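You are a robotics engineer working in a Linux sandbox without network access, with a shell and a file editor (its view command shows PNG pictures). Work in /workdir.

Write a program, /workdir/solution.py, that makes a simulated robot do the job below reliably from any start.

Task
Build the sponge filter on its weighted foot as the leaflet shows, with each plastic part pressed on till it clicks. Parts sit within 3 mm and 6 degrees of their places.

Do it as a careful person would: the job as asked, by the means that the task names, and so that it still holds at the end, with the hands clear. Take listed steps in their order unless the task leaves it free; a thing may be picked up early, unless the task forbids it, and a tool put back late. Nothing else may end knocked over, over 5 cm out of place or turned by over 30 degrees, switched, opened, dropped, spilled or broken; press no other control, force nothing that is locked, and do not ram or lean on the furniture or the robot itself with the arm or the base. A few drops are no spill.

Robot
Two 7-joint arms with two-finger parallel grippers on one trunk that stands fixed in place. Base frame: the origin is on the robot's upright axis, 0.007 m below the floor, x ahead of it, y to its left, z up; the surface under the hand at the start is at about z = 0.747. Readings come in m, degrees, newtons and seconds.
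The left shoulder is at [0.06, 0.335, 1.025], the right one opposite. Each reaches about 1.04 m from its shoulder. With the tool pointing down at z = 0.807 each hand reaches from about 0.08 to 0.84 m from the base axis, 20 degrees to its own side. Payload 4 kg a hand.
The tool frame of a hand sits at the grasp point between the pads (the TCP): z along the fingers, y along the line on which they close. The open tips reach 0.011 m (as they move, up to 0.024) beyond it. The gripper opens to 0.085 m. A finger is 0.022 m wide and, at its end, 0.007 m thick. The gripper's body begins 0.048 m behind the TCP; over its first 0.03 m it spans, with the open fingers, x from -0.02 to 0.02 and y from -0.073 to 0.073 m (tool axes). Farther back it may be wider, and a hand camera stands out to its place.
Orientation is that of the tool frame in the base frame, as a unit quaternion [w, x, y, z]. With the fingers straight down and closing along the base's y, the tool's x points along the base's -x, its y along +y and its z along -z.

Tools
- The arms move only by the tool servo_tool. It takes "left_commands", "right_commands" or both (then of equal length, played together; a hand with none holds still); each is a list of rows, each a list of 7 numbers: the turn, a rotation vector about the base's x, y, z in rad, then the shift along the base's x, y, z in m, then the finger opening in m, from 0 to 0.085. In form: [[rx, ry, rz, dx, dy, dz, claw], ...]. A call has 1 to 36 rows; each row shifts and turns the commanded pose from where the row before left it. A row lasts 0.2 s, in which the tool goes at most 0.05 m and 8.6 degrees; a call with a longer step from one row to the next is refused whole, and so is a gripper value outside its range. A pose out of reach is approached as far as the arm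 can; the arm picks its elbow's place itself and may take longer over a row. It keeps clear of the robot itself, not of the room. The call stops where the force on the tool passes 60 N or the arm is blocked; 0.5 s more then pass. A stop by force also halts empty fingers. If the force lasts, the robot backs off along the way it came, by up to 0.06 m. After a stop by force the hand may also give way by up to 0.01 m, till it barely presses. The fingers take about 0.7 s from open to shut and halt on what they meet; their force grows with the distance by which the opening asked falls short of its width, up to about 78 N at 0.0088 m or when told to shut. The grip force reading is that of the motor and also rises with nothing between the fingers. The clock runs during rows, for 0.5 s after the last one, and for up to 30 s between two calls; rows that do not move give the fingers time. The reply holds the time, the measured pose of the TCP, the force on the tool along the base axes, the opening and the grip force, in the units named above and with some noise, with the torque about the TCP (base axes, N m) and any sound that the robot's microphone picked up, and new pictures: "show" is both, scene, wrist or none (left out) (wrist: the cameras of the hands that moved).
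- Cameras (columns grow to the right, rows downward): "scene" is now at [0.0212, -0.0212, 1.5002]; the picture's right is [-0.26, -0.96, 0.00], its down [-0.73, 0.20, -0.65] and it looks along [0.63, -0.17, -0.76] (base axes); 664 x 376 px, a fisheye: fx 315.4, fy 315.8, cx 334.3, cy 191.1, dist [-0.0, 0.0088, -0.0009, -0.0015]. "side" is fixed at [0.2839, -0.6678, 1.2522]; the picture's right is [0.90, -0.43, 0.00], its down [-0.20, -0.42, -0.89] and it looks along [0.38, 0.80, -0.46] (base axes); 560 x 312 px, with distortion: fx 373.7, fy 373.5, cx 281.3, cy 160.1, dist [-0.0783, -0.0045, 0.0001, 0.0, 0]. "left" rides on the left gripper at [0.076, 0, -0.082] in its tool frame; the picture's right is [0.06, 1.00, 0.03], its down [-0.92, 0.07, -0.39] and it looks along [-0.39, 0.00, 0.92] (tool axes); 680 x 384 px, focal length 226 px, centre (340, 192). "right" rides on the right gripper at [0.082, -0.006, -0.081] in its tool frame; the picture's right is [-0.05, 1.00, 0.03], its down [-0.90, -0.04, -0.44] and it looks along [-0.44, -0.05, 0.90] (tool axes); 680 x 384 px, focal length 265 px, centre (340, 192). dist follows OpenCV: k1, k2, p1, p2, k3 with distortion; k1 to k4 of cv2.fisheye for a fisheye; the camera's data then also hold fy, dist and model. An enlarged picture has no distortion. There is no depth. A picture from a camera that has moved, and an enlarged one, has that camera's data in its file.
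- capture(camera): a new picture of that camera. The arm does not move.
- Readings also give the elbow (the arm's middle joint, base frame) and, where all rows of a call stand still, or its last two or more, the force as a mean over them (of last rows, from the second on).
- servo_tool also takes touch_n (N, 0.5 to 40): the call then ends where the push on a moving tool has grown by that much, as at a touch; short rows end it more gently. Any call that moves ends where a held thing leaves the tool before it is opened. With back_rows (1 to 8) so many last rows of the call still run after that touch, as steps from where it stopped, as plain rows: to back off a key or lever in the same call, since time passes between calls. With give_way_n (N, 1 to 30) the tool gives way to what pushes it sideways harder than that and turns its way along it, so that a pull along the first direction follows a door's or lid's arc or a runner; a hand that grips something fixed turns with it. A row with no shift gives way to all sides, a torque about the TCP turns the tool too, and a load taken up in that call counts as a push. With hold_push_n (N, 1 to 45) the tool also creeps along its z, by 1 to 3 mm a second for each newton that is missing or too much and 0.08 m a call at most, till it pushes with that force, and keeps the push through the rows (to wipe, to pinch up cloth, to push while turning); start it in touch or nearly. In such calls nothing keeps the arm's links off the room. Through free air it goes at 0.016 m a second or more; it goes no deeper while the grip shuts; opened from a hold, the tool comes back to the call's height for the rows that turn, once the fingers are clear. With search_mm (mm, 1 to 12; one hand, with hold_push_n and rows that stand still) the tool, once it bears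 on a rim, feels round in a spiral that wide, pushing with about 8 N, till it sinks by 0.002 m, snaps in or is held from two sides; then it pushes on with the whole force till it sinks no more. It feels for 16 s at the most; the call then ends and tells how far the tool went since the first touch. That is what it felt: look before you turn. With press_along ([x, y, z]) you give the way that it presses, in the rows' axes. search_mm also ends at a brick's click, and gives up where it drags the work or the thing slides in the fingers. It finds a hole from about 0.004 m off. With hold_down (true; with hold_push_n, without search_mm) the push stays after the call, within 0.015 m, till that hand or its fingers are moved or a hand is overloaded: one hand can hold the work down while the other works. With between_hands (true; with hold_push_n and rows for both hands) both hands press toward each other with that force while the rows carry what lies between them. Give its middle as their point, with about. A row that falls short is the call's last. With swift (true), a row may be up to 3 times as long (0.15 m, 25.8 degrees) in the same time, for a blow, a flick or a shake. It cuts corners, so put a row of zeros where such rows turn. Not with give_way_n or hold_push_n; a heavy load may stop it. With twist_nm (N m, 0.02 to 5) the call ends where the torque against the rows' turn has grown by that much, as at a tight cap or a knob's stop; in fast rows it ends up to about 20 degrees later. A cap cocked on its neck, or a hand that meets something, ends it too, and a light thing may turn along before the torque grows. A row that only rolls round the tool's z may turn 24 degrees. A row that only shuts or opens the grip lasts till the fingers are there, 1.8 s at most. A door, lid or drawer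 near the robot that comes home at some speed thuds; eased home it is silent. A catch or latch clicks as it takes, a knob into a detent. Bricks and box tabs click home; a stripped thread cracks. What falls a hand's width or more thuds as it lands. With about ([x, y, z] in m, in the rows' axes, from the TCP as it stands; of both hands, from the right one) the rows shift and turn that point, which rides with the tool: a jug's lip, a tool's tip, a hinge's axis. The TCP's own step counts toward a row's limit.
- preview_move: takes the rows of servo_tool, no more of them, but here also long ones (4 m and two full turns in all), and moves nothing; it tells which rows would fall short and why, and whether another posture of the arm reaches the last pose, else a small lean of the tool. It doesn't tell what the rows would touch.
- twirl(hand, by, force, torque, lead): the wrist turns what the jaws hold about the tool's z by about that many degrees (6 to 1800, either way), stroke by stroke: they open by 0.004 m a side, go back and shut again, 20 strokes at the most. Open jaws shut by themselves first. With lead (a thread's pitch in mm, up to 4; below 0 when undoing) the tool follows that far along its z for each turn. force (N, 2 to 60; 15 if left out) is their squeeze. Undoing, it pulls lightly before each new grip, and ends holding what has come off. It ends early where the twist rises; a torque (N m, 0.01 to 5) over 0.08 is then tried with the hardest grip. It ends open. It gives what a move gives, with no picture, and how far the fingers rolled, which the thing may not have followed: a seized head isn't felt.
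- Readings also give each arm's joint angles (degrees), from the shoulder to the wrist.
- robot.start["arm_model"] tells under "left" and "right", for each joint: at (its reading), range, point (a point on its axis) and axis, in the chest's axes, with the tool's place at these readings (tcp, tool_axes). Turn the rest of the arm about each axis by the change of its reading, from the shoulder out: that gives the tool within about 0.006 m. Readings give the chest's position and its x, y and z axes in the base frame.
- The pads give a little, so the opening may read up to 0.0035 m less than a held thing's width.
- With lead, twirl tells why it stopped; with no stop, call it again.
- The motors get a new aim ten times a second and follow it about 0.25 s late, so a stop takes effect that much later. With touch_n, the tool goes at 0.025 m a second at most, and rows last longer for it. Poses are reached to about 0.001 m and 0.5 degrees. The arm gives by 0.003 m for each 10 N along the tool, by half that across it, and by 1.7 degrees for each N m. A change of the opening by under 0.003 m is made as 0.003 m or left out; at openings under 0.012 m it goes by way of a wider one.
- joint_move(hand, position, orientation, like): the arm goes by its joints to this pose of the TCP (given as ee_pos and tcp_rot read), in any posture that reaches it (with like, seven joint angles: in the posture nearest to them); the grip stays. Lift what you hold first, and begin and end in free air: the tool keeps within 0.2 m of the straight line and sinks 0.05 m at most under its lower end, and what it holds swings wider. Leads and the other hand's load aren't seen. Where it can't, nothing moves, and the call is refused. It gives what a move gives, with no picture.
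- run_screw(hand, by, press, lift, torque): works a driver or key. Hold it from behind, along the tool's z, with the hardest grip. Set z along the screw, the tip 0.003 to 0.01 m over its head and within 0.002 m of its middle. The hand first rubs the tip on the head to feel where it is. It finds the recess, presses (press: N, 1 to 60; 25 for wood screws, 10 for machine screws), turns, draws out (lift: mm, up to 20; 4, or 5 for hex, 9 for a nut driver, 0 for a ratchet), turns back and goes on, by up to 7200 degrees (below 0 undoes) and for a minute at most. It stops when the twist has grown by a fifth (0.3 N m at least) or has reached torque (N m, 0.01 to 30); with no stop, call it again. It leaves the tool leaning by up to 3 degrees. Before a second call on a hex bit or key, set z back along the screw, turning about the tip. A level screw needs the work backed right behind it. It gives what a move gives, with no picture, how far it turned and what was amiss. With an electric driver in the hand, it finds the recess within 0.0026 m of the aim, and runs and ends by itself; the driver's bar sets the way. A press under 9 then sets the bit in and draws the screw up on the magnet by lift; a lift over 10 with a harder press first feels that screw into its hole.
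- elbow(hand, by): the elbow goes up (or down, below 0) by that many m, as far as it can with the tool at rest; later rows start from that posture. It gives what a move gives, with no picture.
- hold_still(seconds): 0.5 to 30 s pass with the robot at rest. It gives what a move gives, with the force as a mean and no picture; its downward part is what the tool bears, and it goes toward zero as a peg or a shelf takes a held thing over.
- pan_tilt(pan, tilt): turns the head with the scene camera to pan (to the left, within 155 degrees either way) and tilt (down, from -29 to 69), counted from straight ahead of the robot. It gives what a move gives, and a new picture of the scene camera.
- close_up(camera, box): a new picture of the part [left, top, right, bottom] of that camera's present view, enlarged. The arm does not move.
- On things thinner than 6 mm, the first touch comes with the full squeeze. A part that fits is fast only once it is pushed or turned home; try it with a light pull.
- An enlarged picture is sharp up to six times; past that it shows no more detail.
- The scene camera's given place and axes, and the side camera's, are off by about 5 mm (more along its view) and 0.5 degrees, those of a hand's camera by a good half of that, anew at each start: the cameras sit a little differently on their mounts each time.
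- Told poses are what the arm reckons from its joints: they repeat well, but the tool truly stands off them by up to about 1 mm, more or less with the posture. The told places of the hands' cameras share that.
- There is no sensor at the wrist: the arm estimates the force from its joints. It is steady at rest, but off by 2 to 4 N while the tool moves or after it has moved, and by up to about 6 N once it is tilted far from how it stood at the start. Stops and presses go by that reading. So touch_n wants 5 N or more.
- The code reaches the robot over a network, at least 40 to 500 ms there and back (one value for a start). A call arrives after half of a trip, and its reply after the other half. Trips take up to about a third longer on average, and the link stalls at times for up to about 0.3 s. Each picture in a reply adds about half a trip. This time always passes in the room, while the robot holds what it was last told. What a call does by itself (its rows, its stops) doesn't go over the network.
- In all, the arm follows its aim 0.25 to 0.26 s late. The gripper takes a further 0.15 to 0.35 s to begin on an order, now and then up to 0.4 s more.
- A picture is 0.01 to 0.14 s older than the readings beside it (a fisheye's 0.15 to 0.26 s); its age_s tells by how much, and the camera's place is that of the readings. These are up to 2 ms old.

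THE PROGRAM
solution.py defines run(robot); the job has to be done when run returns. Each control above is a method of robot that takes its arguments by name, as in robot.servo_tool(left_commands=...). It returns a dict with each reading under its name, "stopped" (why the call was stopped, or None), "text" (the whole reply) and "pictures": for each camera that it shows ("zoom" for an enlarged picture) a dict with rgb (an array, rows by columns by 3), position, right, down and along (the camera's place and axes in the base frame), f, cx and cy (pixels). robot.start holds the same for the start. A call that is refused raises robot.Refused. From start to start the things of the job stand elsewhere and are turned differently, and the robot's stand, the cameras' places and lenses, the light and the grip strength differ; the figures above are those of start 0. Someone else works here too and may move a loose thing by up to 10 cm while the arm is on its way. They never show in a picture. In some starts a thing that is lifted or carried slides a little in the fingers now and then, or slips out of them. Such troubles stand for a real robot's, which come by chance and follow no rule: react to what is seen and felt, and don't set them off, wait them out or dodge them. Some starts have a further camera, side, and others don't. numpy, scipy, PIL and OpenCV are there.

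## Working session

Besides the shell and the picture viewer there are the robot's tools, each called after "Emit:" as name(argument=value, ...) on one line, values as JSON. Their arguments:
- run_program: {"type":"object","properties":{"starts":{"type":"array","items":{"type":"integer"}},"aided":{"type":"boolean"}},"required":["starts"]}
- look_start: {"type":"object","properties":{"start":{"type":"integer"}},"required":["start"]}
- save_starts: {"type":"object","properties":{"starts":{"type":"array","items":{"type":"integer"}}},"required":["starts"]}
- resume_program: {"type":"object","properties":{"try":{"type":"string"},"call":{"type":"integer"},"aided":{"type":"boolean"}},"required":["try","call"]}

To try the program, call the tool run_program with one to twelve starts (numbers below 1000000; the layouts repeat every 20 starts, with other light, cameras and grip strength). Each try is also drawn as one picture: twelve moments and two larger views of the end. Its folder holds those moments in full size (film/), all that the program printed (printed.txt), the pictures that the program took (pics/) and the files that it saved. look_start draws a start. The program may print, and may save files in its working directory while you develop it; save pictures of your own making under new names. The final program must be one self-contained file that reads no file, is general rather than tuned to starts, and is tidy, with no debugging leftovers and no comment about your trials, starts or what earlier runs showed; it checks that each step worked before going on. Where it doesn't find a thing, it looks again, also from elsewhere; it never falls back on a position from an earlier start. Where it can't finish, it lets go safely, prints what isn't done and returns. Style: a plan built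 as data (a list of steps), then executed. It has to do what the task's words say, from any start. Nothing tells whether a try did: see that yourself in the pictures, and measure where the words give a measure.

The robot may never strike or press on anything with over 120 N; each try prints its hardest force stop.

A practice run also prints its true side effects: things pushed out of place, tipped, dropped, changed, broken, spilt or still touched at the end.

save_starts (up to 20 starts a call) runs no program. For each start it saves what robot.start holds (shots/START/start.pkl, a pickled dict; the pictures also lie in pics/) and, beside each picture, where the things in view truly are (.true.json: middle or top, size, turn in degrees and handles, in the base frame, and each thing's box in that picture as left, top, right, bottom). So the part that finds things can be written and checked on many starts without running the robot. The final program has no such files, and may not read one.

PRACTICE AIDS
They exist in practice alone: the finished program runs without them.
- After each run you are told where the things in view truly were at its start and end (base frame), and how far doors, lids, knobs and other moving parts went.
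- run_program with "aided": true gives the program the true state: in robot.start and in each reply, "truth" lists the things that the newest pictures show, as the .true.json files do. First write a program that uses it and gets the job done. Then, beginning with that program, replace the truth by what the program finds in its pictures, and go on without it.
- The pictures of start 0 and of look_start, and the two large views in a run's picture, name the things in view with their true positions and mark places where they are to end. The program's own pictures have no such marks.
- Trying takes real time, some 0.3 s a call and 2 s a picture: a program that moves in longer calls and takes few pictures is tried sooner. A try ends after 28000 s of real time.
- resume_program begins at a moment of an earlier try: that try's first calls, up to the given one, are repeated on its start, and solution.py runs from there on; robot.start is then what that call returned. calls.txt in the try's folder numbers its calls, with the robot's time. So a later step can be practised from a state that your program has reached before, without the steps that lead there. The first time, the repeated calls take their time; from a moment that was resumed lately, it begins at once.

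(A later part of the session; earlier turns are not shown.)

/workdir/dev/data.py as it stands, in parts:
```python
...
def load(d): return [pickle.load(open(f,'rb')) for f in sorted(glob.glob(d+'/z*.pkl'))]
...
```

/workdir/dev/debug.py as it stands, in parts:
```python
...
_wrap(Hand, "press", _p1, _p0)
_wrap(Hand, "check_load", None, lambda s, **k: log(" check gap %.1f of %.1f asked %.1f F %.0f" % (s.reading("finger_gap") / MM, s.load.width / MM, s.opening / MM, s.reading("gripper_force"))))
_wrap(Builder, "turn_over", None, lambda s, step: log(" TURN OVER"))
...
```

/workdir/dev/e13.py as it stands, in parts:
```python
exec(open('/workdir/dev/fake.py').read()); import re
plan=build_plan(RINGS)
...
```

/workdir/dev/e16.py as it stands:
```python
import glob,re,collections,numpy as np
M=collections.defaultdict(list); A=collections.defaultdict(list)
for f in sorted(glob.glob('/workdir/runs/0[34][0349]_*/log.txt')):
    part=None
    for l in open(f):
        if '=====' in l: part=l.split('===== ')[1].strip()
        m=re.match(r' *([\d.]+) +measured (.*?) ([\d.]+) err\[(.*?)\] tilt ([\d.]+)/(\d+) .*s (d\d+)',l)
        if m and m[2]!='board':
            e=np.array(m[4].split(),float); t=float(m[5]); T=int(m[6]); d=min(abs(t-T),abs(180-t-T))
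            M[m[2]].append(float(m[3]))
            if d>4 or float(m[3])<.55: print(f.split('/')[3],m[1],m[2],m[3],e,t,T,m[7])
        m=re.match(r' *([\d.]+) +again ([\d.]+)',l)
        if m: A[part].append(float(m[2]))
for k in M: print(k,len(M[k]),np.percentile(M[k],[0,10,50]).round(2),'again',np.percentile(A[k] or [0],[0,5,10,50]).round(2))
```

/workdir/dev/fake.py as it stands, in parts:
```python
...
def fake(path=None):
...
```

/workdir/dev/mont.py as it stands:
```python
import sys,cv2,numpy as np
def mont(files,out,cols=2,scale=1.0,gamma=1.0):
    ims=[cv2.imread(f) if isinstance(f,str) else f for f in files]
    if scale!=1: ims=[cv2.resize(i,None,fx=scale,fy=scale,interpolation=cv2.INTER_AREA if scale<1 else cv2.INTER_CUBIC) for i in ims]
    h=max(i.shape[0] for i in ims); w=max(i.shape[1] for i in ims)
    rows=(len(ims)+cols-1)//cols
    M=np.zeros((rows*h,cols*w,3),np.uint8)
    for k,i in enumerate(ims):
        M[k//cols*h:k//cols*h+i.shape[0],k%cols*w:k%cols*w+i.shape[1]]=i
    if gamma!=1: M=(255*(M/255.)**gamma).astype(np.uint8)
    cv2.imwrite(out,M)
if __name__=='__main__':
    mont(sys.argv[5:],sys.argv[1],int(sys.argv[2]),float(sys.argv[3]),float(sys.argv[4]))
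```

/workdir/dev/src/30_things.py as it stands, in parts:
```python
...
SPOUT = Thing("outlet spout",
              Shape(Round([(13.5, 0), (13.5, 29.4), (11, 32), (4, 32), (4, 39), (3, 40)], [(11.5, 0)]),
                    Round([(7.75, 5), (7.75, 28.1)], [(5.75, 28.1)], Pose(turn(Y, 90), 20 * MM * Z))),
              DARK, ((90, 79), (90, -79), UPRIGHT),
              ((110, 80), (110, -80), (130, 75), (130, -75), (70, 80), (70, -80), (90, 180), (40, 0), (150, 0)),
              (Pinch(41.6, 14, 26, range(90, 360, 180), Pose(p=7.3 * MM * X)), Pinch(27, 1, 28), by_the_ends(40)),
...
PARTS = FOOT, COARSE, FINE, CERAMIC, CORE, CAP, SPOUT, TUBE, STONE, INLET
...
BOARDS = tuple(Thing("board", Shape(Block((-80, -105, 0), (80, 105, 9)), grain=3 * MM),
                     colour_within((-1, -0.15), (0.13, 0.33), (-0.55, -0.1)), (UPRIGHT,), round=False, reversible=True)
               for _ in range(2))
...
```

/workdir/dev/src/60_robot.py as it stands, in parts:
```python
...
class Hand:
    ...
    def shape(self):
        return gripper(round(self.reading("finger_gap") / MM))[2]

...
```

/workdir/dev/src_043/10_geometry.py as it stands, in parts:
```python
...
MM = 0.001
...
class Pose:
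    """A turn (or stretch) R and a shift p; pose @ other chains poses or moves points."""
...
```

Emit:
run_program(starts=[56,64,67,68,69,70,71,72,73,74,75,77], aided=true)

```text
start 56: the program ran to its end; ended at 1586 s after 839 calls; force stops 0; side effects: none; picture: runs/048_start56/film.png
truly, at the start (base frame, m): weighted filter foot middle [0.624, 0.177, 0.744], turned -45.0 degrees; ceramic ring middle [0.59, 0.319, 0.749], turned 142.0 degrees; coarse sponge middle [0.735, 0.276, 0.753], turned 96.0 degrees; fine sponge middle [0.673, 0.451, 0.753], turned 143.0 degrees; air stone middle [0.743, 0.035, 0.754], turned 152.0 degrees; slotted core middle [0.805, -0.035, 0.789], turned -154.0 degrees; sponge cap middle [0.657, -0.003, 0.76], turned -167.0 degrees; lift tube middle [0.676, -0.088, 0.749], turned 65.0 degrees; outlet spout middle [0.615, -0.165, 0.742], turned 99.0 degrees; air inlet middle [0.67, -0.168, 0.747], turned 30.0 degrees; sponge board middle [0.633, 0.369, 0.735], turned -80.0 degrees; tube board middle [0.716, -0.052, 0.739], turned -61.0 degrees
truly, at the end (base frame, m): weighted filter foot middle [0.622, 0.176, 0.744], turned -44.0 degrees; ceramic ring middle [0.621, 0.176, 0.756], turned 133.0 degrees; coarse sponge middle [0.622, 0.176, 0.784], turned 124.0 degrees; fine sponge middle [0.622, 0.176, 0.816], turned 93.0 degrees; air stone middle [0.622, 0.177, 0.843], turned -178.0 degrees; slotted core middle [0.622, 0.176, 0.796], turned -127.0 degrees; sponge cap middle [0.622, 0.176, 0.853], turned -165.0 degrees; lift tube middle [0.622, 0.176, 0.892], turned -115.0 degrees; outlet spout middle [0.618, 0.183, 0.93], turned 120.0 degrees; air inlet middle [0.622, 0.176, 0.955], turned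 -139.0 degrees; sponge board middle [0.633, 0.369, 0.735], turned -80.0 degrees
The slotted core is home.
The ceramic ring is home.
The coarse sponge is home.
The fine sponge is home.
The air stone is home.
The sponge cap is home.
The lift tube is home.
The outlet spout is home.
The air inlet is home.
The sponge filter is built.

start 64: the program ran to its end; ended at 1438 s after 862 calls; force stops 0; side effects: none; picture: runs/048_start64/film.png
truly, at the start (base frame, m): weighted filter foot middle [0.735, -0.23, 0.756], turned -132.0 degrees; ceramic ring middle [0.725, -0.108, 0.757], turned -152.0 degrees; coarse sponge middle [0.878, 0.041, 0.769], turned 111.0 degrees; fine sponge middle [0.679, 0.05, 0.763], turned -145.0 degrees; air stone middle [0.557, -0.513, 0.766], turned 72.0 degrees; slotted core middle [0.71, -0.509, 0.801], turned 107.0 degrees; sponge cap middle [0.709, -0.422, 0.772], turned 98.0 degrees; lift tube middle [0.611, -0.416, 0.761], turned -53.0 degrees; outlet spout middle [0.665, -0.537, 0.763], turned -176.0 degrees; air inlet middle [0.636, -0.348, 0.75], turned -11.0 degrees; teal t-shirt middle [0.673, -0.742, 0.777], its own corners (two of the hem, then the upper outer ends) [[0.682, -0.806, 0.743], [0.649, -0.745, 0.743], [0.711, -0.642, 0.743], [0.717, -0.728, 0.743]], the middle of its top edge [0.698, -0.732, 0.818], 17% lying open; tube board middle [0.672, -0.466, 0.75], turned -103.0 degrees
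truly, at the end (base frame, m): weighted filter foot middle [0.735, -0.23, 0.756], turned -132.0 degrees; ceramic ring middle [0.735, -0.23, 0.768], turned -130.0 degrees; coarse sponge middle [0.735, -0.23, 0.796], turned 91.0 degrees; fine sponge middle [0.735, -0.23, 0.828], turned -11.0 degrees; air stone middle [0.736, -0.23, 0.855], turned 76.0 degrees; slotted core middle [0.735, -0.23, 0.808], turned 155.0 degrees; sponge cap middle [0.735, -0.23, 0.864], turned 151.0 degrees; lift tube middle [0.735, -0.23, 0.903], turned -115.0 degrees; outlet spout middle [0.73, -0.226, 0.941], turned 140.0 degrees; air inlet middle [0.735, -0.23, 0.966], turned -119.0 degrees; tube board middle [0.676, -0.476, 0.75], turned -103.0 degrees
The slotted core is home.
The ceramic ring is home.
The coarse sponge is home.
The fine sponge is home.
The air stone is home.
The sponge cap is home.
The lift tube is home.
The outlet spout is home.
The air inlet is home.
The sponge filter is built.

start 67: the program ran to its end; ended at 1354 s after 826 calls; force stops 0; side effects: none; picture: runs/048_start67/film.png
truly, at the start (base frame, m): weighted filter foot middle [0.701, 0.167, 0.757], turned -73.0 degrees; ceramic ring middle [0.533, 0.342, 0.762], turned -147.0 degrees; coarse sponge middle [0.642, 0.369, 0.77], turned 116.0 degrees; fine sponge middle [0.709, 0.424, 0.766], turned 85.0 degrees; air stone middle [0.663, 0.043, 0.758], turned 51.0 degrees; slotted core middle [0.754, -0.102, 0.802], turned 97.0 degrees; sponge cap middle [0.587, -0.002, 0.773], turned -98.0 degrees; lift tube middle [0.885, -0.075, 0.753], turned 141.0 degrees; outlet spout middle [0.692, -0.153, 0.761], turned -128.0 degrees; air inlet middle [0.675, -0.094, 0.76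], turned -158.0 degrees; sponge board middle [0.623, 0.388, 0.748], turned -94.0 degrees; tube board middle [0.674, -0.07, 0.752], turned -95.0 degrees
truly, at the end (base frame, m): weighted filter foot middle [0.702, 0.167, 0.757], turned -73.0 degrees; ceramic ring middle [0.702, 0.167, 0.769], turned -170.0 degrees; coarse sponge middle [0.702, 0.168, 0.797], turned 89.0 degrees; fine sponge middle [0.702, 0.168, 0.829], turned 33.0 degrees; air stone middle [0.701, 0.168, 0.856], turned 57.0 degrees; slotted core middle [0.702, 0.167, 0.809], turned 122.0 degrees; sponge cap middle [0.702, 0.167, 0.865], turned -95.0 degrees; lift tube middle [0.702, 0.167, 0.904], turned -82.0 degrees; outlet spout middle [0.699, 0.174, 0.942], turned 120.0 degrees; air inlet middle [0.702, 0.167, 0.968], turned -119.0 degrees; sponge board middle [0.623, 0.388, 0.748], turned -94.0 degrees
The slotted core is home.
The ceramic ring is home.
The coarse sponge is home.
The fine sponge is home.
The air stone is home.
The sponge cap is home.
The lift tube is home.
The outlet spout is home.
The air inlet is home.
The sponge filter is built.

start 68: the program ran to its end; ended at 1817 s after 1100 calls; force stops 0; side effects: none; picture: runs/048_start68/film.png
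truly, at the start (base frame, m): weighted filter foot middle [0.67, 0.053, 0.753], turned -139.0 degrees; ceramic ring middle [0.716, 0.225, 0.755], turned 56.0 degrees; coarse sponge middle [0.771, 0.339, 0.766], turned 177.0 degrees; fine sponge middle [0.607, 0.361, 0.762], turned 67.0 degrees; air stone middle [0.71, -0.198, 0.763], turned -108.0 degrees; slotted core middle [0.823, -0.151, 0.798], turned -42.0 degrees; sponge cap middle [0.633, -0.053, 0.76], turned 87.0 degrees; lift tube middle [0.741, -0.079, 0.758], turned -54.0 degrees; outlet spout middle [0.791, -0.213, 0.757], turned -34.0 degrees; air inlet middle [0.69, -0.168, 0.756], turned -23.0 degrees; sponge board middle [0.68, 0.32, 0.744], turned -91.0 degrees
truly, at the end (base frame, m): weighted filter foot middle [0.67, 0.052, 0.753], turned -142.0 degrees; ceramic ring middle [0.67, 0.052, 0.765], turned 85.0 degrees; coarse sponge middle [0.67, 0.052, 0.793], turned 162.0 degrees; fine sponge middle [0.671, 0.052, 0.825], turned 52.0 degrees; air stone middle [0.672, 0.052, 0.852], turned -121.0 degrees; slotted core middle [0.67, 0.052, 0.805], turned -17.0 degrees; sponge cap middle [0.67, 0.052, 0.861], turned 67.0 degrees; lift tube middle [0.67, 0.052, 0.9], turned 25.0 degrees; outlet spout middle [0.674, 0.059, 0.939], turned 60.0 degrees; air inlet middle [0.67, 0.052, 0.964], turned -118.0 degrees
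The slotted core is home.
The ceramic ring is home.
The coarse sponge is home.
The fine sponge is home.
The air stone is home.
The sponge cap is home.
The lift tube is home.
The outlet spout does not click; the part under it is turned over.
The lift tube is home.
The outlet spout is home.
The air inlet is home.
The sponge filter is built.

start 69: the program ran to its end; ended at 1745 s after 1051 calls; force stops 0; side effects: none; picture: runs/048_start69/film.png
truly, at the start (base frame, m): weighted filter foot middle [0.612, 0.08, 0.756], turned 140.0 degrees; ceramic ring middle [0.759, 0.331, 0.761], turned 63.0 degrees; coarse sponge middle [0.724, 0.252, 0.769], turned 119.0 degrees; fine sponge middle [0.64, 0.359, 0.765], turned 30.0 degrees; air stone middle [0.715, -0.14, 0.766], turned 26.0 degrees; slotted core middle [0.684, -0.184, 0.801], turned 162.0 degrees; sponge cap middle [0.677, -0.056, 0.772], turned 115.0 degrees; lift tube middle [0.756, -0.115, 0.752], turned 156.0 degrees; outlet spout middle [0.541, -0.138, 0.763], turned -11.0 degrees; air inlet middle [0.538, -0.23, 0.759], turned -78.0 degrees; sponge board middle [0.652, 0.305, 0.746], turned -121.0 degrees; tube board middle [0.624, -0.143, 0.75], turned -78.0 degrees; teal t-shirt middle [0.725, -0.418, 0.777], its own corners (two of the hem, then the upper outer ends) [[0.751, -0.478, 0.743], [0.703, -0.428, 0.743], [0.735, -0.312, 0.743], [0.764, -0.393, 0.743]], the middle of its top edge [0.747, -0.402, 0.819], 17% lying open
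truly, at the end (base frame, m): weighted filter foot middle [0.612, 0.081, 0.756], turned 140.0 degrees; ceramic ring middle [0.612, 0.081, 0.768], turned 84.0 degrees; coarse sponge middle [0.612, 0.081, 0.796], turned 75.0 degrees; fine sponge middle [0.612, 0.081, 0.828], turned 16.0 degrees; air stone middle [0.611, 0.081, 0.855], turned 51.0 degrees; slotted core middle [0.612, 0.081, 0.808], turned 158.0 degrees; sponge cap middle [0.612, 0.081, 0.864], turned 133.0 degrees; lift tube middle [0.612, 0.081, 0.903], turned -3.0 degrees; outlet spout middle [0.609, 0.088, 0.941], turned 113.0 degrees; air inlet middle [0.612, 0.081, 0.966], turned -142.0 degrees; sponge board middle [0.652, 0.305, 0.746], turned -121.0 degrees
The slotted core is home.
The ceramic ring is home.
The coarse sponge is home.
The fine sponge is home.
The air stone is home.
The sponge cap is home.
The lift tube is home.
The outlet spout does not click; the part under it is turned over.
The lift tube is home.
The outlet spout is home.
The air inlet is home.
The sponge filter is built.

start 70: the program ran to its end; ended at 1836 s after 1066 calls; force stops 0; side effects: none; picture: runs/048_start70/film.png
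truly, at the start (base frame, m): weighted filter foot middle [0.694, -0.051, 0.757], turned 26.0 degrees; ceramic ring middle [0.699, 0.08, 0.762], turned 15.0 degrees; coarse sponge middle [0.754, 0.188, 0.761], turned -7.0 degrees; fine sponge middle [0.537, 0.137, 0.766], turned 97.0 degrees; air stone middle [0.683, -0.384, 0.767], turned 91.0 degrees; slotted core middle [0.648, -0.354, 0.802], turned 167.0 degrees; sponge cap middle [0.598, -0.308, 0.773], turned 47.0 degrees; lift tube middle [0.717, -0.211, 0.753], turned -37.0 degrees; outlet spout middle [0.479, -0.334, 0.761], turned 166.0 degrees; air inlet middle [0.548, -0.305, 0.76], turned -59.0 degrees; tube board middle [0.606, -0.307, 0.751], turned -112.0 degrees; sponge board middle [0.616, 0.162, 0.747], turned -95.0 degrees; teal t-shirt middle [0.684, -0.578, 0.778], its own corners (two of the hem, then the upper outer ends) [[0.707, -0.638, 0.744], [0.661, -0.586, 0.744], [0.699, -0.472, 0.744], [0.724, -0.555, 0.744]], the middle of its top edge [0.706, -0.563, 0.819], 17% lying open
truly, at the end (base frame, m): weighted filter foot middle [0.694, -0.052, 0.757], turned 26.0 degrees; ceramic ring middle [0.694, -0.052, 0.769], turned -2.0 degrees; coarse sponge middle [0.694, -0.052, 0.797], turned -29.0 degrees; fine sponge middle [0.694, -0.052, 0.829], turned 97.0 degrees; air stone middle [0.695, -0.053, 0.856], turned 144.0 degrees; slotted core middle [0.694, -0.052, 0.809], turned 171.0 degrees; sponge cap middle [0.694, -0.052, 0.865], turned 19.0 degrees; lift tube middle [0.694, -0.052, 0.904], turned -152.0 degrees; outlet spout middle [0.696, -0.045, 0.942], turned 70.0 degrees; air inlet middle [0.694, -0.052, 0.967], turned -118.0 degrees; tube board middle [0.606, -0.307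, 0.751], turned -112.0 degrees; teal t-shirt middle [0.684, -0.578, 0.778], its own corners (two of the hem, then the upper outer ends) [[0.707, -0.638, 0.744], [0.661, -0.586, 0.744], [0.699, -0.472, 0.744], [0.724, -0.555, 0.744]], the middle of its top edge [0.706, -0.563, 0.819], 17% lying open
The slotted core is home.
The ceramic ring is home.
The coarse sponge is home.
The fine sponge is home.
The air stone is home.
The sponge cap is home.
The lift tube is home.
The outlet spout does not click; the part under it is turned over.
The lift tube is home.
The outlet spout is home.
The air inlet is home.
The sponge filter is built.

start 71: the program ran to its end; ended at 1952 s after 1073 calls; force stops 0; side effects: none; picture: runs/048_start71/film.png
truly, at the start (base frame, m): weighted filter foot middle [0.7, 0.037, 0.755], turned 158.0 degrees; ceramic ring middle [0.567, 0.151, 0.76], turned -55.0 degrees; coarse sponge middle [0.533, 0.249, 0.768], turned -67.0 degrees; fine sponge middle [0.66, 0.31, 0.763], turned 113.0 degrees; air stone middle [0.628, -0.198, 0.765], turned 0.0 degrees; slotted core middle [0.749, -0.269, 0.8], turned -77.0 degrees; sponge cap middle [0.794, -0.107, 0.762], turned 31.0 degrees; lift tube middle [0.764, -0.201, 0.76], turned -63.0 degrees; outlet spout middle [0.708, -0.3, 0.755], turned -8.0 degrees; air inlet middle [0.619, -0.135, 0.758], turned -130.0 degrees; tube board middle [0.697, -0.204, 0.749], turned -99.0 degrees; sponge board middle [0.64, 0.211, 0.745], turned -69.0 degrees; teal t-shirt middle [0.807, -0.464, 0.776], its own corners (two of the hem, then the upper outer ends) [[0.838, -0.521, 0.742], [0.785, -0.476, 0.742], [0.806, -0.358, 0.742], [0.843, -0.435, 0.742]], the middle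 of its top edge [0.826, -0.446, 0.818], 17% lying open
truly, at the end (base frame, m): weighted filter foot middle [0.7, 0.037, 0.755], turned 157.0 degrees; ceramic ring middle [0.7, 0.037, 0.767], turned -27.0 degrees; coarse sponge middle [0.7, 0.037, 0.795], turned -72.0 degrees; fine sponge middle [0.7, 0.037, 0.827], turned -29.0 degrees; air stone middle [0.7, 0.037, 0.854], turned 6.0 degrees; slotted core middle [0.7, 0.037, 0.807], turned -39.0 degrees; sponge cap middle [0.7, 0.037, 0.863], turned 64.0 degrees; lift tube middle [0.7, 0.037, 0.902], turned 21.0 degrees; outlet spout middle [0.703, 0.044, 0.94], turned 70.0 degrees; air inlet middle [0.7, 0.037, 0.965], turned -147.0 degrees
The slotted core is home.
The ceramic ring is home.
The coarse sponge is home.
The fine sponge is home.
The air stone is home.
The sponge cap is home.
The lift tube is home.
The outlet spout does not click; the part under it is turned over.
The lift tube is home.
The outlet spout is home.
The air inlet is home.
The sponge filter is built.

start 72: the program ran to its end; ended at 1295 s after 785 calls; force stops 0; side effects: none; picture: runs/048_start72/film.png
truly, at the start (base frame, m): weighted filter foot middle [0.703, -0.028, 0.76], turned 144.0 degrees; ceramic ring middle [0.592, 0.147, 0.765], turned -155.0 degrees; coarse sponge middle [0.7, 0.07, 0.773], turned -71.0 degrees; fine sponge middle [0.589, 0.048, 0.769], turned -102.0 degrees; air stone middle [0.699, -0.312, 0.77], turned -76.0 degrees; slotted core middle [0.701, -0.376, 0.805], turned -60.0 degrees; sponge cap middle [0.566, -0.307, 0.776], turned 76.0 degrees; lift tube middle [0.623, -0.366, 0.766], turned -145.0 degrees; outlet spout middle [0.493, -0.257, 0.758], turned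 -54.0 degrees; air inlet middle [0.776, -0.283, 0.754], turned 83.0 degrees; sponge board middle [0.665, 0.117, 0.751], turned -76.0 degrees; tube board middle [0.651, -0.319, 0.755], turned -93.0 degrees
truly, at the end (base frame, m): weighted filter foot middle [0.704, -0.026, 0.76], turned 144.0 degrees; ceramic ring middle [0.704, -0.027, 0.772], turned -95.0 degrees; coarse sponge middle [0.705, -0.026, 0.8], turned -54.0 degrees; fine sponge middle [0.704, -0.026, 0.832], turned -105.0 degrees; air stone middle [0.704, -0.027, 0.86], turned -59.0 degrees; slotted core middle [0.704, -0.026, 0.813], turned 9.0 degrees; sponge cap middle [0.704, -0.026, 0.869], turned 71.0 degrees; lift tube middle [0.704, -0.026, 0.908], turned -146.0 degrees; outlet spout middle [0.71, -0.03, 0.946], turned -30.0 degrees; air inlet middle [0.704, -0.026, 0.971], turned -141.0 degrees; tube board middle [0.651, -0.319, 0.755], turned -93.0 degrees
The slotted core is home.
The ceramic ring is home.
The coarse sponge is home.
The fine sponge is home.
The air stone is home.
The sponge cap is home.
The lift tube is home.
The outlet spout is home.
The air inlet is home.
The sponge filter is built.

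start 73: the program ran to its end; ended at 1787 s after 1127 calls; force stops 0; side effects: none; picture: runs/048_start73/film.png
truly, at the start (base frame, m): weighted filter foot middle [0.65, -0.11, 0.748], turned 170.0 degrees; ceramic ring middle [0.562, 0.117, 0.753], turned 141.0 degrees; coarse sponge middle [0.674, 0.032, 0.761], turned 83.0 degrees; fine sponge middle [0.774, 0.162, 0.752], turned -4.0 degrees; air stone middle [0.703, -0.359, 0.758], turned -59.0 degrees; slotted core middle [0.674, -0.365, 0.793], turned 122.0 degrees; sponge cap middle [0.577, -0.329, 0.764], turned -103.0 degrees; lift tube middle [0.548, -0.374, 0.753], turned 44.0 degrees; outlet spout middle [0.525, -0.475, 0.746], turned -93.0 degrees; air inlet middle [0.714, -0.415, 0.742], turned -17.0 degrees; sponge board middle [0.653, 0.076, 0.738], turned -102.0 degrees; tube board middle [0.607, -0.334, 0.742], turned -99.0 degrees; teal t-shirt middle [0.676, -0.611, 0.769], its own corners (two of the hem, then the upper outer ends) [[0.695, -0.673, 0.735], [0.653, -0.619, 0.735], [0.696, -0.507, 0.735], [0.717, -0.591, 0.735]], the middle of its top edge [0.699, -0.598, 0.811], 17% lying open
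truly, at the end (base frame, m): weighted filter foot middle [0.651, -0.109, 0.748], turned 169.0 degrees; ceramic ring middle [0.65, -0.109, 0.76], turned 143.0 degrees; coarse sponge middle [0.651, -0.109, 0.788], turned 60.0 degrees; fine sponge middle [0.651, -0.11, 0.82], turned 8.0 degrees; air stone middle [0.651, -0.11, 0.847], turned -62.0 degrees; slotted core middle [0.651, -0.109, 0.8], turned 126.0 degrees; sponge cap middle [0.651, -0.109, 0.856], turned -93.0 degrees; lift tube middle [0.651, -0.109, 0.895], turned -122.0 degrees; outlet spout middle [0.657, -0.106, 0.933], turned 31.0 degrees; air inlet middle [0.651, -0.109, 0.96], turned -54.0 degrees; tube board middle [0.607, -0.334, 0.742], turned -99.0 degrees
The slotted core is home.
The ceramic ring is home.
The coarse sponge is home.
Setback: the fine sponge is not in the fingers.
The fine sponge is home.
The air stone is home.
The sponge cap is home.
The lift tube is home.
The outlet spout does not click; the part under it is turned over.
The lift tube is home.
The outlet spout is home.
The air inlet is home.
The sponge filter is built.

start 74: the program ran to its end; ended at 1942 s after 1238 calls; force stops 0; side effects: none; picture: runs/048_start74/film.png
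truly, at the start (base frame, m): weighted filter foot middle [0.587, -0.052, 0.751], turned 48.0 degrees; ceramic ring middle [0.699, 0.182, 0.756], turned 14.0 degrees; coarse sponge middle [0.758, 0.074, 0.76], turned -180.0 degrees; fine sponge middle [0.578, 0.188, 0.76], turned 150.0 degrees; air stone middle [0.677, -0.219, 0.761], turned -10.0 degrees; slotted core middle [0.693, -0.312, 0.796], turned 140.0 degrees; sponge cap middle [0.542, -0.173, 0.758], turned 171.0 degrees; lift tube middle [0.556, -0.294, 0.756], turned -17.0 degrees; outlet spout middle [0.615, -0.348, 0.758], turned 136.0 degrees; air inlet middle [0.659, -0.202, 0.754], turned 150.0 degrees; tube board middle [0.615, -0.291, 0.745], turned -75.0 degrees; teal t-shirt middle [0.679, -0.547, 0.772], its own corners (two of the hem, then the upper outer ends) [[0.7, -0.609, 0.738], [0.656, -0.555, 0.738], [0.696, -0.442, 0.738], [0.72, -0.525, 0.738]], the middle of its top edge [0.702, -0.533, 0.813], 17% lying open; sponge board middle [0.642, 0.136, 0.741], turned -98.0 degrees; sponge filter leaflet middle [0.903, -0.032, 0.869], turned -93.0 degrees
truly, at the end (base frame, m): weighted filter foot middle [0.587, -0.052, 0.751], turned 49.0 degrees; ceramic ring middle [0.587, -0.051, 0.763], turned 41.0 degrees; coarse sponge middle [0.587, -0.051, 0.791], turned 154.0 degrees; fine sponge middle [0.587, -0.051, 0.823], turned 151.0 degrees; air stone middle [0.586, -0.051, 0.85], turned 34.0 degrees; slotted core middle [0.587, -0.052, 0.803], turned 135.0 degrees; sponge cap middle [0.587, -0.052, 0.859], turned 168.0 degrees; lift tube middle [0.587, -0.052, 0.898], turned -119.0 degrees; outlet spout middle [0.59, -0.045, 0.936], turned 61.0 degrees; air inlet middle [0.587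, -0.052, 0.961], turned -112.0 degrees; tube board middle [0.615, -0.291, 0.745], turned -75.0 degrees; teal t-shirt middle [0.679, -0.547, 0.772], its own corners (two of the hem, then the upper outer ends) [[0.7, -0.609, 0.738], [0.656, -0.555, 0.738], [0.696, -0.442, 0.738], [0.72, -0.525, 0.738]], the middle of its top edge [0.702, -0.533, 0.813], 17% lying open
The slotted core is home.
The ceramic ring is home.
The coarse sponge is home.
The fine sponge is home.
The air stone is home.
The sponge cap is home.
The lift tube is home.
Setback: something is in the way to the outlet spout.
Setback: something is in the way to the outlet spout.
Setback: something is in the way to the outlet spout.
The outlet spout does not click; the part under it is turned over.
The lift tube is home.
The outlet spout is home.
The air inlet is home.
The sponge filter is built.

start 75: the program ran to its end; ended at 1608 s after 1044 calls; force stops 0; side effects: none; picture: runs/048_start75/film.png
truly, at the start (base frame, m): weighted filter foot middle [0.697, -0.024, 0.746], turned -4.0 degrees; ceramic ring middle [0.616, 0.198, 0.751], turned -153.0 degrees; coarse sponge middle [0.768, 0.216, 0.759], turned 166.0 degrees; fine sponge middle [0.686, 0.282, 0.755], turned -114.0 degrees; air stone middle [0.708, -0.335, 0.756], turned 39.0 degrees; slotted core middle [0.728, -0.275, 0.791], turned -132.0 degrees; sponge cap middle [0.582, -0.179, 0.762], turned -114.0 degrees; lift tube middle [0.655, -0.171, 0.751], turned 85.0 degrees; outlet spout middle [0.558, -0.309, 0.753], turned 109.0 degrees; air inlet middle [0.631, -0.202, 0.749], turned -26.0 degrees; tube board middle [0.664, -0.251, 0.741], turned -99.0 degrees; teal t-shirt middle [0.731, -0.535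, 0.767], its own corners (two of the hem, then the upper outer ends) [[0.749, -0.597, 0.734], [0.707, -0.542, 0.733], [0.752, -0.431, 0.734], [0.772, -0.514, 0.733]], the middle of its top edge [0.754, -0.521, 0.809], 17% lying open; sponge board middle [0.717, 0.201, 0.737], turned -103.0 degrees
truly, at the end (base frame, m): weighted filter foot middle [0.695, -0.025, 0.746], turned -4.0 degrees; ceramic ring middle [0.694, -0.025, 0.758], turned -153.0 degrees; coarse sponge middle [0.695, -0.025, 0.786], turned 175.0 degrees; fine sponge middle [0.695, -0.025, 0.818], turned -150.0 degrees; air stone middle [0.694, -0.026, 0.845], turned 61.0 degrees; slotted core middle [0.695, -0.025, 0.798], turned -100.0 degrees; sponge cap middle [0.695, -0.025, 0.854], turned -119.0 degrees; lift tube middle [0.695, -0.025, 0.893], turned 97.0 degrees; outlet spout middle [0.697, -0.018, 0.932], turned 69.0 degrees; air inlet middle [0.695, -0.025, 0.957], turned -116.0 degrees
The slotted core is home.
The ceramic ring is home.
The coarse sponge is home.
The fine sponge is home.
The air stone is home.
The sponge cap is home.
The lift tube is home.
The outlet spout does not click; the part under it is turned over.
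The lift tube is home.
The outlet spout is home.
The air inlet is home.
The sponge filter is built.

start 77: the program ran to its end; ended at 1486 s after 833 calls; force stops 0; side effects: none; picture: runs/048_start77/film.png
truly, at the start (base frame, m): weighted filter foot middle [0.617, 0.01, 0.752], turned 172.0 degrees; ceramic ring middle [0.527, 0.202, 0.757], turned 150.0 degrees; coarse sponge middle [0.709, 0.29, 0.765], turned -134.0 degrees; fine sponge middle [0.554, 0.323, 0.761], turned 19.0 degrees; air stone middle [0.581, -0.158, 0.762], turned 41.0 degrees; slotted core middle [0.638, -0.215, 0.797], turned -136.0 degrees; sponge cap middle [0.654, -0.091, 0.768], turned -103.0 degrees; lift tube middle [0.751, -0.239, 0.748], turned -179.0 degrees; outlet spout middle [0.55, -0.276, 0.75], turned 67.0 degrees; air inlet middle [0.521, -0.189, 0.755], turned 116.0 degrees; sponge board middle [0.613, 0.27, 0.742], turned -96.0 degrees; tube board middle [0.595, -0.169, 0.746], turned -89.0 degrees; teal t-shirt middle [0.68, -0.459, 0.773], its own corners (two of the hem, then the upper outer ends) [[0.704, -0.519, 0.739], [0.657, -0.468, 0.739], [0.692, -0.353, 0.739], [0.719, -0.435, 0.739]], the middle of its top edge [0.702, -0.443, 0.815], 17% lying open; orange towel middle [0.702, 0.522, 0.759], its own corners [[0.61, 0.532, 0.739], [0.65, 0.442, 0.739], [0.717, 0.402, 0.741], [0.796, 0.595, 0.739]], 23% lying open
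truly, at the end (base frame, m): weighted filter foot middle [0.627, 0.032, 0.752], turned 171.0 degrees; ceramic ring middle [0.627, 0.032, 0.764], turned 126.0 degrees; coarse sponge middle [0.627, 0.032, 0.792], turned -132.0 degrees; fine sponge middle [0.627, 0.032, 0.824], turned 27.0 degrees; air stone middle [0.627, 0.032, 0.851], turned 56.0 degrees; slotted core middle [0.627, 0.032, 0.804], turned -138.0 degrees; sponge cap middle [0.627, 0.032, 0.86], turned -89.0 degrees; lift tube middle [0.627, 0.032, 0.899], turned -66.0 degrees; outlet spout middle [0.623, 0.039, 0.937], turned 120.0 degrees; air inlet middle [0.627, 0.032, 0.962], turned -143.0 degrees; teal t-shirt middle [0.68, -0.459, 0.773], its own corners (two of the hem, then the upper outer ends) [[0.704, -0.519, 0.739], [0.657, -0.468, 0.739], [0.692, -0.353, 0.739], [0.719, -0.435, 0.739]], the middle of its top edge [0.702, -0.443, 0.815], 17% lying open; sponge board middle [0.613, 0.27, 0.742], turned -96.0 degrees
The slotted core is home.
The ceramic ring is home.
The coarse sponge is home.
The fine sponge is home.
The air stone is home.
The sponge cap is home.
The lift tube is home.
The outlet spout is home.
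The air inlet is home.
The sponge filter is built.
```

```bash
cd /workdir && cp -r dev/src dev/src_048; for d in runs/048_*; do echo "$(basename $d): $(grep -E 'SETBACK|CRASH|DEBUGERR' $d/log.txt | sed -E 's/ +/ /g; s/SETBACK //' | cut -c1-60 | tr '\n' '|' | cut -c1-330) CAP $(awk '/===== sponge cap/{f=1} /===== lift tube/{f=0} f' $d/log.txt | grep -E "check gap|left the tool|held " | sed -E 's/ +/ /g; s/! (servo_tool|joint_move).*left the tool.*/L/; s/check gap//; s/of 30.0//; s/^ ?[0-9.]+ //; s/^held ([0-9.]+).* ([0-9]+) foot.* gap ([0-9.]+).*/h\1,t\2,\3/' | cut -c1-40 | tr '\n' ' ')"; done; sed -i 's/0\[34\]\[0349\]_/048_/' dev/e16.py; python3 dev/e16.py
```

```text
048_start56:  CAP  21.6  asked 19.0 F 13 h0.37,t0,21.6 h0.70,t0,29.7 h0.71,t0,29.7 
048_start64:  CAP  22.1  asked 19.0 F 15 h0.39,t1,22.1 h0.69,t0,29.6 h0.69,t0,29.6 
048_start67:  CAP  21.6  asked 19.0 F 26 h0.38,t0,21.6 h0.68,t0,29.7 h0.68,t0,29.7 
048_start68:  CAP  21.5  asked 19.0 F 13 h0.38,t0,21.5 h0.64,t1,29.7 h0.65,t1,29.7 
048_start69:  CAP  22.3  asked 19.0 F 12 h0.39,t0,22.3 h0.69,t0,29.5 h0.70,t0,29.5 
048_start70:  CAP  22.6  asked 19.0 F 12 h0.46,t0,22.6 h0.71,t0,29.6 h0.71,t0,29.6 
048_start71:  CAP  21.1  asked 19.0 F 20 h0.39,t0,21.1 h0.70,t0,29.6 h0.70,t0,29.6 
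048_start72:  CAP  22.4  asked 19.0 F 13 h0.41,t0,22.4 h0.68,t1,29.6 h0.74,t1,29.6 
048_start73:  568.8 the fine sponge does not come in line with the filter| 588.5 the fine sponge is not in the fingers| CAP  21.3  asked 19.0 F 15 h0.37,t1,21.3 h0.72,t1,29.6 h0.72,t0,29.6 h0.74,t0,29.6 
048_start74: 1154.8 something is in the way to the outlet spout|1208.9 something is in the way to the outlet spout|1261.7 something is in the way to the outlet spout| CAP  22.4  asked 19.0 F 19 h0.39,t0,22.4 h0.66,t0,29.7 h0.65,t1,29.7 
048_start75:  CAP  22.1  asked 19.0 F 23 h0.37,t0,22.1 h0.68,t0,29.7 h0.69,t0,29.7 h0.68,t0,29.7 
048_start77:  CAP  20.9  asked 19.0 F 15 h0.35,t0,20.9 h0.68,t0,29.5 h0.68,t0,29.5 
048_start70 94.0 slotted core 0.52 [-1.2 -1.3  2. ] 0.1 0 d004
weighted foot 12 [0.73 0.75 0.8 ] again [0. 0. 0. 0.]
slotted core 13 [0.52 0.57 0.71] again [0.47 0.5  0.55 0.62]
ceramic ring 13 [0.63 0.68 0.76] again [0.57 0.61 0.67 0.75]
coarse sponge 12 [0.73 0.78 0.82] again [0.76 0.76 0.76 0.8 ]
fine sponge 12 [0.8  0.8  0.86] again [0.78 0.78 0.78 0.83]
air stone 12 [0.71 0.74 0.82] again [0.67 0.7  0.7  0.79]
sponge cap 14 [0.6  0.62 0.68] again [0.57 0.59 0.65 0.7 ]
lift tube 13 [0.62 0.63 0.73] again [0.46 0.58 0.59 0.74]
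outlet spout 23 [0.62 0.65 0.71] again [0.52 0.55 0.6  0.7 ]
air inlet 13 [0.68 0.7  0.77] again [0.65 0.68 0.69 0.74]
```

```bash
cd /workdir && echo 77; grep -E "follow|measured weighted|=====" runs/048_start77/log.txt | sed -E 's/ +/ /g' | awk '{k=$2$3$4$5$6} k!=p{print} {p=k}' | cut -c1-120 | head -14; echo 74; awk '/===== outlet/{f=1} /PUSH/{f=0} f' runs/048_start74/log.txt | grep -vE " jm | pr | follow True| map | pegs |measured board" | sed -E 's/ +/ /g' | cut -c1-150 | head -40; echo 73;  awk '/===== fine/{f=1} /===== air st/{f=0} f' runs/048_start73/log.txt | grep -vE " jm | pr | follow True| map | pegs |measured board" | sed -E 's/ +/ /g' | cut -c1-150 | head -14
```

```text
77
 58.8 measured weighted foot 0.27 NONE 3.0s d002
 93.3 measured weighted foot 0.75 err[ 1.1 0.2 -0.1] tilt 0.2/0 2.8s d004
 103.8 ===== slotted core
 103.8 follow True [628.1 32.2 737.9] 0.0s 
 253.1 ===== ceramic ring
 275.7 follow True [628.1 32.2 737.9] 0.0s 
 411.8 ===== coarse sponge
 435.0 follow True [628.1 32.2 737.9] 0.1s 
 584.0 ===== fine sponge
 608.8 follow True [628.1 32.2 737.9] 0.0s 
 727.1 ===== air stone
 749.9 follow True [628.1 32.2 737.9] 0.1s 
 877.6 ===== sponge cap
 900.3 follow True [628.1 32.2 737.9] 0.1s 
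74
1087.8 ===== outlet spout
1131.8 measured outlet spout 0.70 err[ 5.6 -5.1 1.1] tilt 89.6/90 7.1s d074
1131.8 GRASP outlet spout right cost 0.7 w 27/41 in tool [-9. -0. 12.5] pick tilt 5 roll 5 place tilt 90 hd 55 0.5s 76
1149.9 again 0.55 [ 0.6 0.1 -4.6] err[ 6.2 -4.9 2.5] tilt 90.1/90 d077
1153.7 ! servo_tool stopped in row 10 (right hand): the force on the tool change heard None
1154.8 ! servo_tool stopped in row 2 (right hand): the force on the tool changed heard None
1154.8 SETBACK something is in the way to the outlet spout
1183.4 measured outlet spout 0.70 err[ 5.4 -4.2 0.7] tilt 89.7/90 6.8s d079
1183.4 GRASP outlet spout right cost 1.5 w 27/41 in tool [-7.4 -0. 19.7] pick tilt 35 roll 5 place tilt 55 hd 45 0.3s 81
1204.0 again 0.52 [ 0.6 0.5 -5.5] err[ 6. -3.7 1.6] tilt 90.0/90 d082
1207.7 ! servo_tool stopped in row 9 (right hand): the force on the tool changed heard None
1208.9 ! servo_tool stopped in row 3 (right hand): the force on the tool changed heard None
1208.9 SETBACK something is in the way to the outlet spout
1238.7 measured outlet spout 0.68 err[ 5.1 -5.1 0.5] tilt 89.6/90 6.6s d084
1238.7 GRASP outlet spout right cost 1.7 w 27/41 in tool [-9. -0. 12.5] pick tilt 5 roll 5 place tilt 90 hd 55 0.3s 86
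1256.8 again 0.55 [ 0.3 0.1 -4.6] err[ 5.4 -5. 2.6] tilt 90.1/90 d087
1260.6 ! servo_tool stopped in row 10 (right hand): the force on the tool change heard None
1261.7 ! servo_tool stopped in row 3 (right hand): the force on the tool changed heard None
1261.7 SETBACK something is in the way to the outlet spout
1289.9 measured outlet spout 0.67 err[ 5.5 -4.9 0.7] tilt 89.8/90 6.9s d089
1289.9 GRASP outlet spout right cost 8.5 w 27/41 in tool [ 2.5 0. 17.8] pick tilt 35 roll -5 place tilt 55 hd 45 0.2s 91
1312.0 again 0.61 [-0.3 -0.3 0.2] err[ 5.3 -5.2 0.8] tilt 90.0/90 d092
1315.6 again 0.64 [ 0.2 -0.2 0.2] err[ 5.5 -5.3 1. ] tilt 89.9/90 d093
1320.5 check gap 26.5 of 27.0 asked 20.0 F 47
1352.7 held 0.68 sup [59. 73.] d [-0.2 -0.1 -0.7] [-0.3 -0.3 -0.5] rel [ 1.2 -0.7 222.1] TRUE[ -3. 6. 222.] 1 foot[0.587, -0.052, 0.751] 0 gap 26.5 56
1361.9 held 0.68 sup [67. 73.] d [-0.4 -0.2 -0.5] [-0.1 0.1 -0.2] rel [ -0.5 1.4 193. ] TRUE[ -4. 8. 193.] 0 foot[0.587, -0.052, 0.751] 0 gap 26.5 52/
1370.3 held 0.68 sup [71. 74.] d [-0.3 -0.4 -0.8] [ 0.1 0.1 -0.1] rel [ 0.1 -0. 193.1] TRUE[ -4. 6. 193.] 1 foot[0.587, -0.052, 0.751] 0 gap 26.5 56/7
1378.5 pressed 9.9 of 9.1
1429.8 pressed 4.6 of 7.4
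1442.1 INSPECT 0.66 sup [75. 69.] d [-0.5 -0.1 -0.4] [ 0.3 0.2 -0.3] rel [ 0.1 0.1 179.3] TRUE[ -4. 7. 179.] 0 foot[0.587, -0.052, 0.751] 0 gap 40.8 -
1662.0 ===== outlet spout
1707.8 measured outlet spout 0.70 err[ 4.1 -5.2 -1.3] tilt 0.1/0 6.5s d110
1707.8 GRASP outlet spout right cost 1.1 w 27/41 in tool [-18.8 -0. 22.7] pick tilt 55 roll 0 place tilt 55 hd 45 1.1s 111
1719.6 again 0.64 [ 0.1 -0.5 0.2] err[ 4.1 -5.7 -0.7] tilt 0.2/0 d112
1723.7 again 0.67 [0.1 0.2 0.4] err[ 4.2 -5.5 -0.3] tilt 0.3/0 d113
1727.9 check gap 26.5 of 27.0 asked 20.0 F 45
1753.1 held 0.67 sup [65. 75.] d [-0.8 -1. -0.3] [-1.4 1.4 0.1] rel [ 0.4 -0.3 222.7] TRUE[ 4. 6. 222.] 0 foot[0.587, -0.052, 0.751] 0 gap 26.5 55/80 
1762.0 held 0.68 sup [69. 75.] d [-0.4 -0.9 -0.8] [ 0.1 0.2 -0.3] rel [ -0.4 0.4 193. ] TRUE[ 3. 7. 192.] 0 foot[0.587, -0.052, 0.751] 0 gap 26.5 54/7
1770.1 held 0.67 sup [77. 74.] d [-0.5 -0.3 -1.1] [-0.1 -0. -0. ] rel [ -0.3 -0.1 193.5] TRUE[ 3. 7. 193.] 0 foot[0.587, -0.052, 0.751] 0 gap 26.5 54/
1777.2 pressed 9.3 of 9.5
73
 462.7 ===== fine sponge
 502.7 measured fine sponge 0.87 err[-0.3 -0.5 -0.4] tilt 9.7/10 3.3s d033
 502.7 GRASP fine sponge right cost 1.3 w 57/71 in tool [-22.7 -0. 15.7] pick tilt 57 roll 5 place tilt 65 hd 50 1.0s 35
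 524.3 again 0.90 [-0.7 0.8 0.3] err[-0.9 0.3 0.6] tilt 9.7/10 d036
 527.9 again 0.90 [0.1 0. 0.4] err[-0.8 0.4 1. ] tilt 9.7/10 d037
 532.0 check gap 54.3 of 57.0 asked 54.1 F 1
 549.9 held 0.80 sup [58. 80.] d [0.3 0.5 0.2] [ 0.8 -0.7 -0. ] rel [ 0. 0.9 139.6] TRUE[ 1. 1. 139.] 1 foot[0.65, -0.11, 0.748] 0 gap 54.0 43/74 -89/
 559.8 held 0.77 sup [78. 87.] d [ 0.4 -0.3 0.1] [ 0.7 -0. -0. ] rel [ 0.1 0.3 116.3] TRUE[ 1. 0. 115.] 0 foot[0.65, -0.11, 0.748] 0 gap 54.3 42/73 -4
 568.8 held 0.41 sup [61. 50.] d [ 0.5 1.2 -0. ] [ 0.5 -0.1 -0. ] rel [ 0.2 -3.9 114. ] TRUE[ 0. 0. 72.] 0 foot[0.65, -0.11, 0.748] 0 gap 54.0 42/75 -
 568.8 SETBACK the fine sponge does not come in line with the filter
 583.0 held NONE 0.20 sup [26.] d [ 9.5 7.2 -0.8] [ 33.9 -28.5 0.5] rel [ -8.9 -9.8 125.5] TRUE[ 0. 0. 72.] 0 foot[0.65, -0.11, 0.748] 0 gap 54.0 34/7
 583.0 check gap 54.0 of 57.0 asked 54.1 F 0
 588.5 SETBACK the fine sponge is not in the fingers
 605.5 INSPECT 0.91 sup [69. 93.] d [ 0.2 -0. 0.2] [ 0.1 0. -0.1] rel [-0.4 -0.4 71.7] TRUE[ 0. 0. 72.] 0 foot[0.65, -0.11, 0.748] 0 gap 0.0 -35/24 -7
```

```bash
cd /workdir && cat > dev/e20.py <<'EOF'
exec(open('/workdir/dev/fake.py').read())
for n in (76,81,91):
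    sc=pickle.load(open('runs/048_start74/d%03d_scene.pkl'%n,'rb'))[0]
    P=Pose(*sc['measured'][PARTS.index(SPOUT)]); print(sc['level']/MM,P@SPOUT.shape.middle/MM,(P@SPOUT.shape.corners)[:,2].min()/MM,P.x*10,P.z*10,[(*PARTS,*BOARDS)[k].name for k in sc['measured']])
EOF
python3 dev/e20.py; grep -E "measured (weighted|board)" runs/048_start74/log.txt | head -12 | cut -c1-100; python3 dev/mont.py v/a.png 1 0.7 1 runs/048_start74/d074*.jpg  runs/048_start74/d075*.jpg; f=$(ls runs/048_start77/*at_sponge_cap* | head -1); python3 dev/mont.py v/b.png 1 0.8 1 $f
```

```text
736.0845286873499 [ 620.6 -352.1  765.1] 736.0845286873499 [ 2.5 -2.3 -9.4] [6.9 7.2 0.1] ['outlet spout', 'board']
736.0845286873499 [ 620.4 -352.2  765.1] 736.0845286873499 [ 2.6 -2.4 -9.4] [6.9 7.3 0.1] ['outlet spout', 'board']
736.0845286873499 [ 621.5 -351.9  758.6] 745.0845286873499 [-7.2  6.7 -1.7] [6.8 7.3 0. ] ['outlet spout', 'board']
  53.7  measured weighted foot 0.75 err[ 0.3  0.1 -0.9] tilt 0.1/0 0.2s d002
  85.8  measured board 0.62 err[ 0.1 -0.1 -4.4] tilt 0.0/0 1.5s d005
 243.0  measured board 0.76 err[-0.1  0.9 -0.4] tilt 0.0/0 1.4s d014
 365.1  measured board 0.78 err[-0.5  0.8 -0.4] tilt 0.0/0 0.9s d023
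 512.9  measured board 0.81 err[ 0.6  0.6 -0.4] tilt 0.0/0 0.8s d034
 650.6  measured board 0.65 err[ 0.6  0.3 -4.4] tilt 0.0/0 1.7s d045
 819.7  measured board 0.79 err[ 0.9 -0.1 -4.4] tilt 0.0/0 1.6s d056
 983.6  measured board 0.74 err[ 0.8 -0.2 -4.4] tilt 0.0/0 2.0s d066
1131.8  measured board 0.79 err[ 0.8 -0.2 -4.4] tilt 0.0/0 1.0s d075
1183.4  measured board 0.79 err[ 0.7 -0.2 -4.4] tilt 0.0/0 0.9s d080
1238.7  measured board 0.79 err[ 0.8 -0.3 -4.4] tilt 0.0/0 1.8s d085
1289.9  measured board 0.79 err[ 0.9 -0.4 -4.4] tilt 0.0/0 1.6s d090
```

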